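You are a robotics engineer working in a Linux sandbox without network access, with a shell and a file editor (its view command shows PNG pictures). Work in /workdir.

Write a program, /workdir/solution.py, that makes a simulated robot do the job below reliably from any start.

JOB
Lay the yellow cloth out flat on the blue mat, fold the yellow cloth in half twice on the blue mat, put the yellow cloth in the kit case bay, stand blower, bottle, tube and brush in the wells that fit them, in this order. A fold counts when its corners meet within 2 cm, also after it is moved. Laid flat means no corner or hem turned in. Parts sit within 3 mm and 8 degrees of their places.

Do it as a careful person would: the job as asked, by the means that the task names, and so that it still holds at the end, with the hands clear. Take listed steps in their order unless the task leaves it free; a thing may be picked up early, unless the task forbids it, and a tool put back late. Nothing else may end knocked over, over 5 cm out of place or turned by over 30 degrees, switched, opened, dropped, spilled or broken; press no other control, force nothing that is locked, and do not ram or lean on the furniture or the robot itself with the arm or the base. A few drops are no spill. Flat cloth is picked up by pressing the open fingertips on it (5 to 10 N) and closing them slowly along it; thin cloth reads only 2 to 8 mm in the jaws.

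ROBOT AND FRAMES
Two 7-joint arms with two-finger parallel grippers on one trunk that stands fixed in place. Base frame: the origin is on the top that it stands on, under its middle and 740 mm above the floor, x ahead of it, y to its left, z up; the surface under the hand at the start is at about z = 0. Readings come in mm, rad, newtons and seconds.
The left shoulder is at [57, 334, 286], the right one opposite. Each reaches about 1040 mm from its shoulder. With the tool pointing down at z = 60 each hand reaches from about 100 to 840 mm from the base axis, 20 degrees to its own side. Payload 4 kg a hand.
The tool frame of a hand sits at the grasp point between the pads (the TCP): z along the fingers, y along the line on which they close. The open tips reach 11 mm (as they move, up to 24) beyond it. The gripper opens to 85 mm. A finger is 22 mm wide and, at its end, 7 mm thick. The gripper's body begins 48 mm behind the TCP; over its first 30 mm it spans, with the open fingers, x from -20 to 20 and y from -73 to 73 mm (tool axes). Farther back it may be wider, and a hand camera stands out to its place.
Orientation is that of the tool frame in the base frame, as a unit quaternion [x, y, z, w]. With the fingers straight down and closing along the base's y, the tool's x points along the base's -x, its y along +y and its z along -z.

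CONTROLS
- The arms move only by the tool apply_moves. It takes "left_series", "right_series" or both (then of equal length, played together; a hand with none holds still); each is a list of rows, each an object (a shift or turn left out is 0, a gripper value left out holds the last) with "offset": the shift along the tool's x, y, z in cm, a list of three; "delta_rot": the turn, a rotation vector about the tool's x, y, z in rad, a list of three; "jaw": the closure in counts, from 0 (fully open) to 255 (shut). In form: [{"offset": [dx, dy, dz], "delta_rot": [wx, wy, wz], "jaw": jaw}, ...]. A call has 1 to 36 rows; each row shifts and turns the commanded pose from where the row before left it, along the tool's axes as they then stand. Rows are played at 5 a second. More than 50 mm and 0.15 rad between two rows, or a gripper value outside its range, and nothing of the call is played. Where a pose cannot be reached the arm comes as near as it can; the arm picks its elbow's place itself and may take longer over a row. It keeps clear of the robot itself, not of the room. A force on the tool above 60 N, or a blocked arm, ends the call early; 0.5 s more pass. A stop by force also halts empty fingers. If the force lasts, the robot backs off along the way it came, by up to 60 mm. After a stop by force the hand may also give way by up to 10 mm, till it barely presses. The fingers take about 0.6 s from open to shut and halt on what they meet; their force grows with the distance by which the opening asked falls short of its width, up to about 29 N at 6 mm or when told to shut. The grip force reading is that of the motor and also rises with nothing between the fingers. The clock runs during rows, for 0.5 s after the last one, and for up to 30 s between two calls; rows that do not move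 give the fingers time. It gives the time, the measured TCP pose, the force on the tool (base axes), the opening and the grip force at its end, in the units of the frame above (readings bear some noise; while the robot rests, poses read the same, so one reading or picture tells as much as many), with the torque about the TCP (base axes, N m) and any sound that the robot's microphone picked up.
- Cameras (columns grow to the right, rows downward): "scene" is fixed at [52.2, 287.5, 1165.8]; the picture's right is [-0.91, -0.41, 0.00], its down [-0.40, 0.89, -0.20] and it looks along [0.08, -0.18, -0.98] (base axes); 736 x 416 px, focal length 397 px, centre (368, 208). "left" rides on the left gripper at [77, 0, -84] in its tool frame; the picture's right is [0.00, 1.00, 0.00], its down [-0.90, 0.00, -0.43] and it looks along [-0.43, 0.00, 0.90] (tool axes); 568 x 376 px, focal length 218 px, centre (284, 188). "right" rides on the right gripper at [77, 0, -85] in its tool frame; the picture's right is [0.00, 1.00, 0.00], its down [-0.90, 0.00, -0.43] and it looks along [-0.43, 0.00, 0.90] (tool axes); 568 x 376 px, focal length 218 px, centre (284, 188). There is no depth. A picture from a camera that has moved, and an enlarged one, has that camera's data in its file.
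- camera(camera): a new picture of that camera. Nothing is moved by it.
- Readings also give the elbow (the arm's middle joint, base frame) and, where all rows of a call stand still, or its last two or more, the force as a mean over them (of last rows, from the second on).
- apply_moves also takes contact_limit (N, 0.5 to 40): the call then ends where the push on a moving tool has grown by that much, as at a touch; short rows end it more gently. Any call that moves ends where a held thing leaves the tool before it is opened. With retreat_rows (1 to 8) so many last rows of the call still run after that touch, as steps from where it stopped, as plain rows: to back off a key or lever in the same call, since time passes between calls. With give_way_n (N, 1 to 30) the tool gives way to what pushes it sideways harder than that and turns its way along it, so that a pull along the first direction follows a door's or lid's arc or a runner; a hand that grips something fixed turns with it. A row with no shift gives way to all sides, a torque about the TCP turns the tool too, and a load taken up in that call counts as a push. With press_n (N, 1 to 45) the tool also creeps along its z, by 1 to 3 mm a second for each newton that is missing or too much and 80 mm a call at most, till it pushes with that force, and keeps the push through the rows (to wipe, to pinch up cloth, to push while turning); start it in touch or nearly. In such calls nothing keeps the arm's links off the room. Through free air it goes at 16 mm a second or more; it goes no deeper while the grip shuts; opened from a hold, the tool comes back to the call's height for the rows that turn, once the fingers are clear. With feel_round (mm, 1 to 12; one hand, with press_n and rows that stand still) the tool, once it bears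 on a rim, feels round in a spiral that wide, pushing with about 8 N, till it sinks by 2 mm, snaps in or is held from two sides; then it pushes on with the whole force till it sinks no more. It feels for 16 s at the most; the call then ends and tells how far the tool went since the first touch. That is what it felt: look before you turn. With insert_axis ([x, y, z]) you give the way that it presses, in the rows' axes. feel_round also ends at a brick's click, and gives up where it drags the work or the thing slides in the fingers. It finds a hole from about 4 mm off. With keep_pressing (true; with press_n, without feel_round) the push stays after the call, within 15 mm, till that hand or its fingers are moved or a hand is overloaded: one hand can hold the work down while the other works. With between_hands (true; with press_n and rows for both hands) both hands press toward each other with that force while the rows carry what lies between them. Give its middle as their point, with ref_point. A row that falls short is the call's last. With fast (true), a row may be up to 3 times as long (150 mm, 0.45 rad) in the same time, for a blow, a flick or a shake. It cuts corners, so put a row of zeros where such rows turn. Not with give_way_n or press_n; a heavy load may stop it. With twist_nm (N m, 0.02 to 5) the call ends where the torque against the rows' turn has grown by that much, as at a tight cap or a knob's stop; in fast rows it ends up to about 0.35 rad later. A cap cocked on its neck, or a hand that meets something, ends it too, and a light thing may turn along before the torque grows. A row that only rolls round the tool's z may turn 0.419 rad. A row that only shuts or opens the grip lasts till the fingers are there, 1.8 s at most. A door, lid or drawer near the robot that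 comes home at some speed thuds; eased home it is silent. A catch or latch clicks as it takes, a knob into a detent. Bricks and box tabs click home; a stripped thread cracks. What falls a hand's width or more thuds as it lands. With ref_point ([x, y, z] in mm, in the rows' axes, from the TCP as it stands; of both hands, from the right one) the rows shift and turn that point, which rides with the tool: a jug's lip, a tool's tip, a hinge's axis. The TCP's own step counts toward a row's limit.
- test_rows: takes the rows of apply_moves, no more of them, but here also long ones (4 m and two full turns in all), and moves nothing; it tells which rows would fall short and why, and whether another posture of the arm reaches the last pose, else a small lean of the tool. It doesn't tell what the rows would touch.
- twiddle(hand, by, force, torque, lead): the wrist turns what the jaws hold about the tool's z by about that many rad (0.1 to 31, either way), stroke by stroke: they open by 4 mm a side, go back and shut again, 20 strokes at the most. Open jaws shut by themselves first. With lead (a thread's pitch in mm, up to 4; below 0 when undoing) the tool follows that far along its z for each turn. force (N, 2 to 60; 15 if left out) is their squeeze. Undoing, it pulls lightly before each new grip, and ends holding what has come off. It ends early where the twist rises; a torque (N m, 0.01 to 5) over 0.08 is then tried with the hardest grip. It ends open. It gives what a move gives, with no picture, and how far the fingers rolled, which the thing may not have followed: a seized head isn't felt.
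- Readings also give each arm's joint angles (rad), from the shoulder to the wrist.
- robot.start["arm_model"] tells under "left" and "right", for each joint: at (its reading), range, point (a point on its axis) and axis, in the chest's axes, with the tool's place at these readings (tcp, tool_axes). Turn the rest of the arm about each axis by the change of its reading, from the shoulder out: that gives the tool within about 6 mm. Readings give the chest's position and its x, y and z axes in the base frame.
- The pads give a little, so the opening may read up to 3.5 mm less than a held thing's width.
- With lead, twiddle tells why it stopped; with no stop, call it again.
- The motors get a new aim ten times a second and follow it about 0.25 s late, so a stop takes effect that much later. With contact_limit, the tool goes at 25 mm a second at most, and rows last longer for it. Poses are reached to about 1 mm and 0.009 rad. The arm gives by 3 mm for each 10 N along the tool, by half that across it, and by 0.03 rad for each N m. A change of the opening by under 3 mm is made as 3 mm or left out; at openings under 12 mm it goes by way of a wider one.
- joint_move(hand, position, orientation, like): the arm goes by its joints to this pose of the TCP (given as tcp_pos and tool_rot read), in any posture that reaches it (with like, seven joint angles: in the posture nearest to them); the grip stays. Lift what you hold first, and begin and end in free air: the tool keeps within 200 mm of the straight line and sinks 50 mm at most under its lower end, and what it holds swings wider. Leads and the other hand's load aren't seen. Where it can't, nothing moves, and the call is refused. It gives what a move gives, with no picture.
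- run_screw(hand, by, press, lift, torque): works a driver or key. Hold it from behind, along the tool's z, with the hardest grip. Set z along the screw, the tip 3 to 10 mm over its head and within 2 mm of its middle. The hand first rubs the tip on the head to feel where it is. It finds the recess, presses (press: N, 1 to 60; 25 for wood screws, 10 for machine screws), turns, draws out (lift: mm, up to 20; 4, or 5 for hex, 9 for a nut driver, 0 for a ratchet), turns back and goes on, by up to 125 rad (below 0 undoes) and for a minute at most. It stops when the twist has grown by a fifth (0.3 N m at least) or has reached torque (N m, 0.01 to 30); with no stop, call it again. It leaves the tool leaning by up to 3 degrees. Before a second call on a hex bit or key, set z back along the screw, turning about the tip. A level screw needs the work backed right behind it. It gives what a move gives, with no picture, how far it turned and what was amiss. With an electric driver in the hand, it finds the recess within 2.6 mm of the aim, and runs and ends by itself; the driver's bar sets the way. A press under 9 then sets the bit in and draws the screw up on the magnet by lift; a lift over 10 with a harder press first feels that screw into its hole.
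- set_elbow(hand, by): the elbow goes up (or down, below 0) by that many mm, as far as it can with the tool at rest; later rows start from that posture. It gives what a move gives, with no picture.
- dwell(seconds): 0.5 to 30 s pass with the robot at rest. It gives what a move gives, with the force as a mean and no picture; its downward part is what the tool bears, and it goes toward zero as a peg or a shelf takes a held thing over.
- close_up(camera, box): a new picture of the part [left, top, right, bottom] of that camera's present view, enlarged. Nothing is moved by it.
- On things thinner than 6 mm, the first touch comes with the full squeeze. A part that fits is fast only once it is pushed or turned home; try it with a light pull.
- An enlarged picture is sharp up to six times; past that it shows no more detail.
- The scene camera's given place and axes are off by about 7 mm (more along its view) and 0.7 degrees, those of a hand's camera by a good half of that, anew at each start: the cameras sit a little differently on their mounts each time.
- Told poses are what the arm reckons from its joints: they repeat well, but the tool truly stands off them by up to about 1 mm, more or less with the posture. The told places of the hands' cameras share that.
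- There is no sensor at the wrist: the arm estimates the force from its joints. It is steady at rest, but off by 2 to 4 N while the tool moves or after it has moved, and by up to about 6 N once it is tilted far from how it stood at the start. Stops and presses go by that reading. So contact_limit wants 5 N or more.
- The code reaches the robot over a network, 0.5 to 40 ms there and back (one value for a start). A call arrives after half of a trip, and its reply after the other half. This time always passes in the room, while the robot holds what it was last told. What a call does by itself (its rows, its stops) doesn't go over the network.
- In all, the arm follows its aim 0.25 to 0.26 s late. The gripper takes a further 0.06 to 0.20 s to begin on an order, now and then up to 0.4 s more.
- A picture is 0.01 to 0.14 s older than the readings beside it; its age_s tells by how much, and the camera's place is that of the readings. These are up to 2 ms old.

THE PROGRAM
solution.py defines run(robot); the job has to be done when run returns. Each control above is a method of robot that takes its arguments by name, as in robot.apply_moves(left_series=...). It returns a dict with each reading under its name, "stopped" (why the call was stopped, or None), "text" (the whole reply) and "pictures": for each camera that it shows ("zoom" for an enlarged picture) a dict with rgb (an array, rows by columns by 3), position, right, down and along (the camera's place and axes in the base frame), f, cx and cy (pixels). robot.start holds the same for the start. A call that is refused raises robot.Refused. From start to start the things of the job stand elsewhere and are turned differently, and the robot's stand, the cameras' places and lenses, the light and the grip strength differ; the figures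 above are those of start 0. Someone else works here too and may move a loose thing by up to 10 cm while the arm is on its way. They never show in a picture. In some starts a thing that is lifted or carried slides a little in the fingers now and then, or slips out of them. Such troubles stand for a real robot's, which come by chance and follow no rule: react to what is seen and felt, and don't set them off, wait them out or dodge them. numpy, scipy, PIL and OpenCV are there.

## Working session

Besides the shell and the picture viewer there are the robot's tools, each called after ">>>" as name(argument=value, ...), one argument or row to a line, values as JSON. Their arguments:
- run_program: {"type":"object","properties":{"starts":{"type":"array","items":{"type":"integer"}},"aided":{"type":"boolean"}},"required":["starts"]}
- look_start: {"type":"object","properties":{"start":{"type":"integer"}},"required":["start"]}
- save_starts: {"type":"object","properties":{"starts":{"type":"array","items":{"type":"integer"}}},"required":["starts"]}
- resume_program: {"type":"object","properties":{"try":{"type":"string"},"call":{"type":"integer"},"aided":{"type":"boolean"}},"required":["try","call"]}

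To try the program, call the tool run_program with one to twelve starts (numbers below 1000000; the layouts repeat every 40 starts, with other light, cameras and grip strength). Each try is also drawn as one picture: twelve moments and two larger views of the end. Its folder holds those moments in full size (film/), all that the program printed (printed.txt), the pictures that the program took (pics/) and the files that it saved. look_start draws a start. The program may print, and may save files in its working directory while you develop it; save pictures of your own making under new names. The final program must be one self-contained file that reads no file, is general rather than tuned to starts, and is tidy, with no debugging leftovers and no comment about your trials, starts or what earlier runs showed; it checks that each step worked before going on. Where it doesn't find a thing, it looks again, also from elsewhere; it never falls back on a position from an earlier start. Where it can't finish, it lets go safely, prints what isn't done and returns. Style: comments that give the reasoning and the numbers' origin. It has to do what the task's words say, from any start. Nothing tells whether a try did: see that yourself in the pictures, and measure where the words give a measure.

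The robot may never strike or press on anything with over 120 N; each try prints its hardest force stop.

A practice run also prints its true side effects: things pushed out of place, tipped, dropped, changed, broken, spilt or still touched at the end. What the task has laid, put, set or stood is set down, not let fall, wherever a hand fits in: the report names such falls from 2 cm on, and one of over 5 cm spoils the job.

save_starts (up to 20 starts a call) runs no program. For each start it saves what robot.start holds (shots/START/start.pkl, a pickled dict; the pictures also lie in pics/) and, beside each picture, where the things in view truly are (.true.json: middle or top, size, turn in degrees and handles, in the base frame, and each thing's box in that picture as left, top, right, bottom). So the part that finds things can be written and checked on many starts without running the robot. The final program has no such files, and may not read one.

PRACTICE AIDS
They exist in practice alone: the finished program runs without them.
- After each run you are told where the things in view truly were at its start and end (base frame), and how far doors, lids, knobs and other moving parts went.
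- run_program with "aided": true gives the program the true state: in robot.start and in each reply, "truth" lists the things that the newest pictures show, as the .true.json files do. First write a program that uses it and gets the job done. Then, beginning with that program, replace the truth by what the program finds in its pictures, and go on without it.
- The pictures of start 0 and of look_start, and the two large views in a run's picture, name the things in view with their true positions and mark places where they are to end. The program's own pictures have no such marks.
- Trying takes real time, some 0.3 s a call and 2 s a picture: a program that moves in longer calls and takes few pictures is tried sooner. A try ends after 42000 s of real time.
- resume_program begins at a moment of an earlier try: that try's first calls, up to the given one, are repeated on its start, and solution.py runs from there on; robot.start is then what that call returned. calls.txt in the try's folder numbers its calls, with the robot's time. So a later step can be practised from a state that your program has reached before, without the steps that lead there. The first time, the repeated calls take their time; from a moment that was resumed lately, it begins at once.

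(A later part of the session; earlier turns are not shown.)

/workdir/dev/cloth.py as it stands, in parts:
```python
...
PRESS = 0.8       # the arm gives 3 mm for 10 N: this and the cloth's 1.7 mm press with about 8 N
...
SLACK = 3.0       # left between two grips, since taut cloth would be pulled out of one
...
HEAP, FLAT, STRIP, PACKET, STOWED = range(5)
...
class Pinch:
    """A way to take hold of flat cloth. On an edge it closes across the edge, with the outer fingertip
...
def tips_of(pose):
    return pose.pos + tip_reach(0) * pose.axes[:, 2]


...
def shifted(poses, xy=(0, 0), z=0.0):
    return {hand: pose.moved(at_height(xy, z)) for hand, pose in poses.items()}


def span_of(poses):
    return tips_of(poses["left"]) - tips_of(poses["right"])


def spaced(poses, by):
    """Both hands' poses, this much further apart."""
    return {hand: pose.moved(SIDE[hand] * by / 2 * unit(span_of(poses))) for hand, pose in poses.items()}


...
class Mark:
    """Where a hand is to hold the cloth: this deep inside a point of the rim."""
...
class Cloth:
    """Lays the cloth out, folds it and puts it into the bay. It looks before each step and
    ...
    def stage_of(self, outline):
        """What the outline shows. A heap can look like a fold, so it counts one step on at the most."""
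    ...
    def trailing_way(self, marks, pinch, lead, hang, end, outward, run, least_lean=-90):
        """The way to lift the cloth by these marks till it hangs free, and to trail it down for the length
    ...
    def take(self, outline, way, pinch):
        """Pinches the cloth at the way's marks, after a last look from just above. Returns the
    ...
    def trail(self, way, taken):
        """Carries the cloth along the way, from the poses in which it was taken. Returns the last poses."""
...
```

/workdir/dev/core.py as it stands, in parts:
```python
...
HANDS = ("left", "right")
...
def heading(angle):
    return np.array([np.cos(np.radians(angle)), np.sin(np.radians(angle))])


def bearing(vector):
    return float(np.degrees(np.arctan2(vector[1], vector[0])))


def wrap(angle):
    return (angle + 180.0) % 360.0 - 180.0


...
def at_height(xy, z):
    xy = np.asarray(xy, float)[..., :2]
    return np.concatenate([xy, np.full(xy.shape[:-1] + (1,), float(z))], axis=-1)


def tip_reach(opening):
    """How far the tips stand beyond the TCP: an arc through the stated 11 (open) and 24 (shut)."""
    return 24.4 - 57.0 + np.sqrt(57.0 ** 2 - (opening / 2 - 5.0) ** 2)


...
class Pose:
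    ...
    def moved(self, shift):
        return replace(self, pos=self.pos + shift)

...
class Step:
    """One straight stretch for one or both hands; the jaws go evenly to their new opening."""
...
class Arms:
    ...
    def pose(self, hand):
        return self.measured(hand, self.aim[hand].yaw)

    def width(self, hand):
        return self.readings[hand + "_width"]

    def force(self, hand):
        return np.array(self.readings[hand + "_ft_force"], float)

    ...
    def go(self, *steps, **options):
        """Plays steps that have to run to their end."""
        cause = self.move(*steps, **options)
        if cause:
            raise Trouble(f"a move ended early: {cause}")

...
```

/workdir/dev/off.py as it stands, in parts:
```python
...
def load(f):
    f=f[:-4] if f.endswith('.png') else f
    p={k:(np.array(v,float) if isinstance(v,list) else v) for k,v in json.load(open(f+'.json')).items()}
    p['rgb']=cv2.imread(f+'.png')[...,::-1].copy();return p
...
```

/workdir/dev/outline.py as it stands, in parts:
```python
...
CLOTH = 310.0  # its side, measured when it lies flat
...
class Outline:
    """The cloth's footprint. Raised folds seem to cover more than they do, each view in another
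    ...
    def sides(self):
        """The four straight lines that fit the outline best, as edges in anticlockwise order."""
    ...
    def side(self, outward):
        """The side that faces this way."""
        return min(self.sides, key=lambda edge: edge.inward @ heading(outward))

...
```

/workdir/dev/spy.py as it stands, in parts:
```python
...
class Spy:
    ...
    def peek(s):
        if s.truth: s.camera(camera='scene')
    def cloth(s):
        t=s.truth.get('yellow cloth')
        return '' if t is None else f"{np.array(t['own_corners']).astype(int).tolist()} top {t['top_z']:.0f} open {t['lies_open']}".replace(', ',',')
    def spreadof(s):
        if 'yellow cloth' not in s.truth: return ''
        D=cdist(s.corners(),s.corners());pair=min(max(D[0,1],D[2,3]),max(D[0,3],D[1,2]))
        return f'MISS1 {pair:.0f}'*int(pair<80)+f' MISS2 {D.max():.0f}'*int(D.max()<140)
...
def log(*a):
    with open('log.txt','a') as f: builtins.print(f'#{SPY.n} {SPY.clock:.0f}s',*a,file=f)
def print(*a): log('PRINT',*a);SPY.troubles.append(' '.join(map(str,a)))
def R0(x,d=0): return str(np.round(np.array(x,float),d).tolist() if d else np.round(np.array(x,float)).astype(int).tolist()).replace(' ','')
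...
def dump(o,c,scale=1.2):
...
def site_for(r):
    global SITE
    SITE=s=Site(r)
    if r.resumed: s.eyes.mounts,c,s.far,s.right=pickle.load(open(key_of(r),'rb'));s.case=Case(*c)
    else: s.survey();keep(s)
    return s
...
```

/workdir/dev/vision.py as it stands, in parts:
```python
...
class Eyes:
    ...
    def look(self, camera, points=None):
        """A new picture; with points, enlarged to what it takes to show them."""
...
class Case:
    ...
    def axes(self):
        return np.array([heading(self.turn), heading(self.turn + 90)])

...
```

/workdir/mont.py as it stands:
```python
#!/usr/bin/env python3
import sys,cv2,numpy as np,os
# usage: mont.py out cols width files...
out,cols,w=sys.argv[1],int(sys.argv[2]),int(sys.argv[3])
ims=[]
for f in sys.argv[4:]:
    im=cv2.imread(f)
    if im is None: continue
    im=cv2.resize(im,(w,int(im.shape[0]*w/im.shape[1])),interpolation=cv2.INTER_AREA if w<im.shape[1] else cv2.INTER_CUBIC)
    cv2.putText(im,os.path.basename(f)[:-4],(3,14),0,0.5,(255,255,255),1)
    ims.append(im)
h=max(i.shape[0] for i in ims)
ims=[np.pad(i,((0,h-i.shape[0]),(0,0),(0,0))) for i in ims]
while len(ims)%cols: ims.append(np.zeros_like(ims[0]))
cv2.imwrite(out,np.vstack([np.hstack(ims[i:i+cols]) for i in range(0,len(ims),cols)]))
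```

```bash
cd /workdir; cat dev/outline.py; cat ll; grep -n "^def \|^class \|^    def \|^[A-Z_, ]* = " dev/vision.py | cut -c1-150
```

```text
# ---------------------------------------------------------------- the cloth's outline

CLOTH = 310.0  # its side, measured when it lies flat


@dataclass(frozen=True, eq=False)
class Edge:
    """A straight stretch of the outline, with the cloth on its left."""
    start: np.ndarray
    end: np.ndarray

    @property
    def length(self):
        return float(np.linalg.norm(self.end - self.start))

    @property
    def along(self):
        return unit(self.end - self.start)

    @property
    def inward(self):
        return left_of(self.along)

    @property
    def middle(self):
        return (self.start + self.end) / 2


@dataclass(frozen=True, eq=False)
class Corner:
    """Where two straight stretches meet; gap is how far the outline stays short of that point."""
    tip: np.ndarray
    before: Edge
    after: Edge
    gap: float

    @property
    def angle(self):
        return 180.0 - wrap(bearing(self.after.along) - bearing(self.before.along))

    @property
    def inward(self):
        return unit(self.after.along - self.before.along)


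def fit_line(points):
    middle = points.mean(axis=0)
    along = np.linalg.svd(points - middle, full_matrices=False)[2][0]
    return middle, along * np.sign(along @ (points[-1] - points[0]))


def meeting(first, second):
    """Where two lines, each a point and a direction, cross."""
    (p, u), (q, v) = first, second
    return p + u * ((q - p) @ left_of(v)) / (u @ left_of(v) or 1e-9)


def largest_patch(cover):
    """The largest patch of a plan with 1 mm cells, and its border: anticlockwise, a point each mm."""
    labels, count = ndimage.label(ndimage.binary_opening(cover > 0.5))
    areas = np.bincount(labels.ravel())[1:]
    if count == 0 or areas.max() < 1500:
        raise Trouble("the yellow cloth wasn't found")
    mask = ndimage.binary_fill_holes(labels == 1 + np.argmax(areas))
    contours, _ = cv2.findContours(mask.astype(np.uint8), cv2.RETR_EXTERNAL, cv2.CHAIN_APPROX_NONE)
    line = ndimage.gaussian_filter1d(max(contours, key=len)[:, 0, ::-1].astype(float), 1.5, axis=0, mode="wrap")
    if cv2.contourArea(line.astype(np.float32), oriented=True) < 0:
        line = line[::-1]
    line = np.vstack([line, line[:1]])
    way = np.concatenate([[0], np.cumsum(np.linalg.norm(np.diff(line, axis=0), axis=1))])
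    return mask, np.column_stack([np.interp(np.arange(0, way[-1], 1.0), way, line[:, axis]) for axis in (0, 1)])


def sharp_bends(line):
    """Where a border turns outward by over 35 degrees between the 12 mm before and the 12 mm after."""
    back, ahead = line - np.roll(line, 12, axis=0), np.roll(line, -12, axis=0) - line
    bend = wrap(np.degrees(np.arctan2(ahead[:, 1], ahead[:, 0]) - np.arctan2(back[:, 1], back[:, 0])))
    return np.flatnonzero((bend > 35) & (bend == ndimage.maximum_filter1d(bend, 21, mode="wrap")))


class Outline:
    """The cloth's footprint. Raised folds seem to cover more than they do, each view in another
    direction, so a spot counts only if all views that show it are yellow there."""

    def __init__(self, views, low, high, z=1.0):
        points = at_height(grid(low, high, 1.0), z)
        seen = np.array([view.shows(points) & view.clear_of_hand(points) for view in views])
        yellow = np.array([view.sample(view.colours["yellow"], points) for view in views])
        self.mask, line = largest_patch(np.where(seen, yellow, 1.0).min(axis=0) * seen.any(axis=0))
        self.views, self.low, self.z, self.area = views, np.array(low, float), z, float(self.mask.sum())
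        self.line, self.middle = self.low + line, self.low + np.argwhere(self.mask).mean(axis=0)

    def covers(self, xy):
        cells = np.round(np.asarray(xy) - self.low).astype(int)
        inside = np.all((cells >= 0) & (cells < self.mask.shape), axis=-1)
        cells = np.clip(cells, 0, np.array(self.mask.shape) - 1)
        return inside & self.mask[cells[..., 0], cells[..., 1]]

    def run_from(self, index, way, play=1.0):
        """The outline from a tip on, forward (way 1) or back (-1), for as long as it is straight."""
        points = self.line[(index + way * np.arange(5, 340)) % len(self.line)]
        for count in range(16, len(points), 4):
            middle, along = fit_line(points[:count])
            if np.abs((points[:count] - middle) @ left_of(along)).max() > play * (1.5 + 0.015 * count):
                return points[:max(count - int(9 * play), 12)]
        return points

    def rim(self, point, inward):
        """How far inward of this point the cloth begins, over the width of a finger."""
        depths = np.arange(-14, 15)
        spots = point + np.arange(-8, 9, 4)[:, None, None] * left_of(inward) + depths[:, None] * inward
        return float(np.median(depths[0] - 0.5 + np.sum(~self.covers(spots), axis=1)))

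    @cached_property
    def corners(self):
        """The outline's sharp outward bends."""
        corners = []
        for index in sharp_bends(self.line):
            runs = [self.run_from(index, way) for way in (-1, 1)]
            # Near the tip an edge is followed more closely than by the line through all of it.
            before, after = (fit_line(run[:40]) for run in runs)
            if abs(before[1] @ left_of(after[1])) > 0.3:
                tip = meeting(before, after)
                corners.append(Corner(tip, Edge(runs[0][-1], tip), Edge(tip, runs[1][-1]),
                                      float(np.linalg.norm(self.line - tip, axis=1).min())))
        return corners

    def stray(self, edge):
        """How far the outline strays from a straight edge."""
        return cdist(np.linspace(edge.start, edge.end, 40), self.line).min(axis=1).max()

    @property
    def square_corners(self):
        return [corner for corner in self.corners if abs(corner.angle - 90) < 20 and corner.gap < 7
                and min(corner.before.length, corner.after.length) > 25]

    @cached_property
    def hems(self):
        """Whole sides of the cloth that lie free between two square corners, each with its flaws in mm."""
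        hems = []
        for first, second in itertools.permutations(self.square_corners, 2):
            edge = Edge(first.tip, second.tip)
            if (abs(edge.length - CLOTH) < 25 and self.stray(edge) < 25
                    and min(first.after.along @ edge.along, second.before.along @ edge.along) > 0.93):
                hems.append((edge, abs(edge.length - CLOTH) + first.gap + second.gap
                             + (abs(first.angle - 90) + abs(second.angle - 90)) / 2))
        return hems

    @cached_property
    def hem_parts(self):
        """The fairly straight stretches that begin at a square corner."""
        parts = []
        for corner in self.square_corners:
            index = np.argmin(np.linalg.norm(self.line - corner.tip, axis=1))
            parts += [Edge(self.run_from(index, -1, 2)[-1], corner.tip), Edge(corner.tip, self.run_from(index, 1, 2)[-1])]
        return parts

    @cached_property
    def sides(self):
        """The four straight lines that fit the outline best, as edges in anticlockwise order."""
        box = cv2.boxPoints(cv2.minAreaRect(self.line.astype(np.float32))).astype(float)
        box = box[np.argsort([bearing(point - self.middle) for point in box])]
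        ends = [int(np.argmin(np.linalg.norm(self.line - point, axis=1))) for point in box]
        lines = []
        for first, last in zip(ends, np.roll(ends, -1)):
            count = (last - first) % len(self.line)
            lines.append(fit_line(np.roll(self.line, -first, axis=0)[count // 12:max(count - count // 12, 2)]))
        tips = [meeting(lines[i - 1], lines[i]) for i in range(4)]
        return [Edge(tips[i - 1], tips[i]) for i in range(4)]

    @property
    def side_pairs(self):
        """The lengths of the opposite sides."""
        return [(self.sides[first].length, self.sides[first + 2].length) for first in (0, 1)]

    @property
    def least_reach(self):
        """The shortest distance between the outline's four tips; a hem that is tucked under shortens it."""
        tips = np.array([self.line[np.argmax(self.line @ (edge.start - self.middle))] for edge in self.sides])
        return np.linalg.norm(tips - np.roll(tips, 1, axis=0), axis=1).min()

    def side(self, outward):
        """The side that faces this way."""
        return min(self.sides, key=lambda edge: edge.inward @ heading(outward))

    def shift_in(self, view, point):
        """How far the cloth round this point has shifted in a new, closer view; None if it isn't there."""
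        half, play = 30, 14
        near = grid(point - half, point + half + 0.5, 1.0)
        wide = at_height(grid(point - half - play, point + half + play + 0.5, 1.0), self.z)
        seen = (view.shows(wide) & view.clear_of_hand(wide, 0.08)).astype(np.float32)
        signs = seen * (2 * view.sample(view.colours["yellow"], wide) - 1)
        known = (2.0 * self.covers(near) - 1).astype(np.float32)
        agree = (cv2.matchTemplate(signs, known, cv2.TM_CCORR)
                 / np.maximum(cv2.matchTemplate(seen, np.ones_like(known), cv2.TM_CCORR), 0.4 * known.size))
        shifts = grid((-play, -play), (play + 1, play + 1), 1.0)
        best = np.unravel_index(np.argmax(agree - 0.002 * np.linalg.norm(shifts, axis=-1)), agree.shape)
        log('shift', R0(shifts[best]), round(float(agree[best]), 2))
        return shifts[best] if agree[best] > 0.7 and np.abs(shifts[best]).max() < play else None
#!/bin/bash
cd /workdir; d=$(ls -d runs/*_start* | tail -1); grep -vE "look" $d/log.txt | cut -c1-${1:-170} | tr -d "'" ; python3 mont.py pics/a.png 3 340 $d/o0[1-6].png
4:class View:
7:    def __init__(self, camera, picture, mount, mat_hue=None):
15:    def project(self, points):
19:    def on_plane(self, pixels, z):
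24:    def shows(self, points):
28:    def clear_of_hand(self, points, gap=0.28):
34:    def sample(self, layer, points):
40:    def rgb(self):
44:    def whiteness(self):
49:    def hsv(self):
53:    def blue(self):
58:    def colours(self):
76:class Eyes:
79:    def __init__(self, robot, arms):
86:    def view(self, camera, picture):
89:    def expected(self, camera):
98:    def look(self, camera, points=None):
116:def grid(low, high, pitch):
121:def box_round(centre, half, low, high):
130:CASE_HALF = np.array([148.0, 115.0])
131:CASE_TOP, CASE_FLOOR = 28.0, 4.0
132:STRIP_MIDDLE, STRIP_HALF = np.array([-112.0, 0.0]), np.array([32.0, 111.0])
133:BAY_MIDDLE, BAY_HALF = np.array([32.0, 0.0]), np.array([110.0, 109.0])
134:RIM_Z = 26.7  # the foot of a well's chamfer, which is the edge that shows
135:WELLS = {"blower": (-80.0, 20.2), "bottle": (-14.5, 15.7), "tube": (39.0, 11.7), "brush": (85.0, 8.7)}  # y, radius
139:class Case:
144:    def axes(self):
147:    def place(self, local):
150:    def local(self, xy):
153:    def well(self, name):
156:    def outline(self):
159:    def strip_box(self, margin=25.0):
164:def match_case(view, turns=range(-60, 61, 4)):
187:def measure_well(view, guess, radius):
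212:def measure_wells(view, case, names=WELLS):
217:def fit_case(case, wells):
219:    def misfit(x):
227:def mat_border(view, axis):
245:def calibrate(eyes, views, case):
270:    def misfit(x):
290:SHAPES = {
297:RING = heading(np.arange(0, 360, 15)).T
301:class Thing:
307:    def height(self):
311:    def radius(self):
315:    def upright(self):
318:    def point(self, height):
322:    def rims(self):
330:    def balls(self):
338:    def box(self, margin):
344:def standing(name, xy, z=0.0):
348:def lying(name, middle, pointing):
355:def agreement(view, thing, around_too=("dark",)):
384:def refine(views, make, start, steps, rounds=5, result=None, around_too=("dark",)):
387:    def score(x):
401:def candidates(view, name, low, high):
421:def find_thing(views, name, low, high):
423:    def rated(thing):
427:    def best_of(trials, make, steps):
```

```bash
cd /workdir
cat > dev/lib3.py <<'E'
def variant():
    import fcntl
    with open('/workdir/dev/state/queue','r+') as f:
        fcntl.flock(f,fcntl.LOCK_EX);L=f.read().strip().split('\n');f.seek(0);f.truncate();f.write('\n'.join(L[1:])+'\n')
    v=eval('dict('+L[0]+')');log('VARIANT',v,time.strftime('%X'));return v
SHOTS=[]
def shot(s,hand,box=None,w=500):
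    v=s.eyes.look(hand,box) if box is not None else s.eyes.look(hand)
    im=v.picture['rgb'];im=cv2.resize(im,(w,w*376//568),interpolation=cv2.INTER_AREA)
    SHOTS.append(im);rows=[SHOTS[i:i+2]+[im*0]*(2-len(SHOTS[i:i+2])) for i in range(0,len(SHOTS),2)]
    cv2.imwrite('side.png',np.vstack([np.hstack(r) for r in rows])[...,::-1]);return v
def arc_pinch(c,poses,opening,slide=(0,0),to=0,step=5,depth=None):
    depth=PRESS if depth is None else depth
    P=lambda w:{h:p.moved(at_height(-np.asarray(slide)*w/opening,-depth)+(tip_reach(0)-tip_reach(w))*p.axes[:,2]) for h,p in poses.items()}
    a=c.arms;a.go(Step(shifted(P(opening),z=13),speed=120),Step(P(opening),speed=30),Step(rows=2))
    log('F',[R0(a.force(h)) for h in poses],[R0(a.readings[h+'_wrist_torque'],2) for h in poses])
    a.go(*(Step(P(w),dict.fromkeys(poses,w)) for w in np.linspace(opening,to,int((opening-to)/step)+1)[1:]),Step(rows=2),Step(shifted(P(to),z=7),speed=30),Step(rows=2))
    log('pinch',[a.width(h) for h in poses]);return {h:a.width(h) for h in poses}
E
cat > dev/e19.py <<'E'
@guarded
def run(r):
    V=variant();s=site_for(r);c=Cloth(s);a=s.arms;o=c.look();log(SPY.cloth())
    pinch=Pinch(V['w']);c.pinch=lambda p,w,sl=(0,0):arc_pinch(c,p,w,sl,depth=V.get('depth'))
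    across=bearing(max(o.sides,key=lambda e:e.length).inward);sides=[o.side(across),o.side(across+180)]
    lead=min(bearing(sides[0].middle-sides[1].middle)+np.array([90,-90]),key=lambda x:abs(wrap(x)))
    marks=[Mark(e.middle,e.inward,V.get('inset',17)) for e in sides]
    way=c.trailing_way(marks,pinch,lead,CLOTH/2+20-V['w']/2,c.middle+100*heading(0),0,230,0)
    poses,widths=c.take(o,way,pinch);SPY.peek();log(SPY.cloth(),[R0(tips_of(p)) for p in poses.values()])
    for h in HANDS: shot(s,h)
    end=c.trail(way,poses);ahead=heading(0);z=3.2
    a.go(Step(shifted(end,z=z),speed=40),Step(shifted(end,9*ahead,z),dict.fromkeys(HANDS,18),rows=3),Step(rows=1),
         Step(shifted(end,(12+V['w']/2)*ahead,z+7),speed=40),Step(shifted(end,(14+V['w']/2)*ahead,80)),Step(rows=2))
    for h in HANDS: shot(s,h)
    c.stage=STRIP;o=c.look();log('STAGE',c.stage_of(o),SPY.cloth(),SPY.spreadof())
E
printf 'w=70\nw=55\n' > dev/state/queue; ./mk core vision survey outline hang cloth parts spy lib3 e19
```

```text
(no output)
```

>>> resume_program(
  try="020_start11",
  call=294,
  aided=true,
)

```text
start 11: the program ran to its end; ended at 463 s after 44 calls; force stops 0; side effects: none; picture: runs/028_start11/film.png
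truly, at the start (base frame, mm): yellow cloth middle [256.0, -31.0, 16.0], its own corners [[302.0, -169.0, 1.0], [236.0, -82.0, 2.0], [288.0, 77.0, 1.0], [283.0, -52.0, 34.0]], 25% lying open; blue mat top [235.0, -40.0, 0.0], turned 90.0 degrees; kit case bay top [377.0, 260.0, 4.0], turned 90.0 degrees; air blower middle [179.0, -324.0, 58.0], turned -146.0 degrees; lens fluid bottle middle [153.0, -167.0, 40.0], turned 176.0 degrees; swab tube middle [273.0, -245.0, 40.0], turned -76.0 degrees; lens brush middle [294.0, -288.0, 37.0], turned 58.0 degrees; kit case middle [345.0, 260.0, 14.0], turned 90.0 degrees
truly, at the end (base frame, mm): yellow cloth middle [432.0, -62.0, 5.0], its own corners [[338.0, -18.0, 1.0], [350.0, 11.0, 4.0], [360.0, 27.0, 1.0], [359.0, -4.0, 1.0]], 29% lying open; blue mat top [235.0, -40.0, 0.0], turned 90.0 degrees; kit case bay top [377.0, 260.0, 4.0], turned 90.0 degrees; air blower middle [176.0, -381.0, 58.0], turned -146.0 degrees; lens fluid bottle middle [399.0, -365.0, 40.0], turned -93.0 degrees; swab tube middle [256.0, -364.0, 40.0], turned -46.0 degrees; lens brush middle [335.0, -378.0, 37.0], turned 58.0 degrees; kit case middle [345.0, 260.0, 14.0], turned 90.0 degrees
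truly, parts that move: brown shipping box lid flap turns from 90 (shut) to 0 (open) degrees: 0 at the start, 0 to 0 on the way, 0 at the end
ok 462s stages  troubles 0
```

>>> resume_program(
  try="020_start11",
  call=294,
  aided=true,
)

```text
start 11: the program ran to its end; ended at 460 s after 44 calls; force stops 0; side effects: none; picture: runs/029_start11/film.png
truly, at the start (base frame, mm): yellow cloth middle [256.0, -31.0, 16.0], its own corners [[302.0, -169.0, 1.0], [236.0, -82.0, 2.0], [288.0, 77.0, 1.0], [283.0, -52.0, 34.0]], 25% lying open; blue mat top [235.0, -40.0, 0.0], turned 90.0 degrees; kit case bay top [377.0, 260.0, 4.0], turned 90.0 degrees; air blower middle [179.0, -324.0, 58.0], turned -146.0 degrees; lens fluid bottle middle [153.0, -167.0, 40.0], turned 176.0 degrees; swab tube middle [273.0, -245.0, 40.0], turned -76.0 degrees; lens brush middle [294.0, -288.0, 37.0], turned 58.0 degrees; kit case middle [345.0, 260.0, 14.0], turned 90.0 degrees
truly, at the end (base frame, mm): yellow cloth middle [419.0, -53.0, 3.0], its own corners [[320.0, 7.0, 1.0], [347.0, 14.0, 6.0], [354.0, 24.0, 5.0], [355.0, 29.0, 7.0]], 28% lying open; blue mat top [235.0, -40.0, 0.0], turned 90.0 degrees; kit case bay top [377.0, 260.0, 4.0], turned 90.0 degrees; air blower middle [176.0, -381.0, 58.0], turned -146.0 degrees; lens fluid bottle middle [399.0, -365.0, 40.0], turned -93.0 degrees; swab tube middle [256.0, -364.0, 40.0], turned -46.0 degrees; lens brush middle [335.0, -378.0, 37.0], turned 58.0 degrees; kit case middle [345.0, 260.0, 14.0], turned 90.0 degrees
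truly, parts that move: brown shipping box lid flap turns from 90 (shut) to 0 (open) degrees: 0 at the start, 0 to 0 on the way, 0 at the end
ok 460s stages  troubles 0
```

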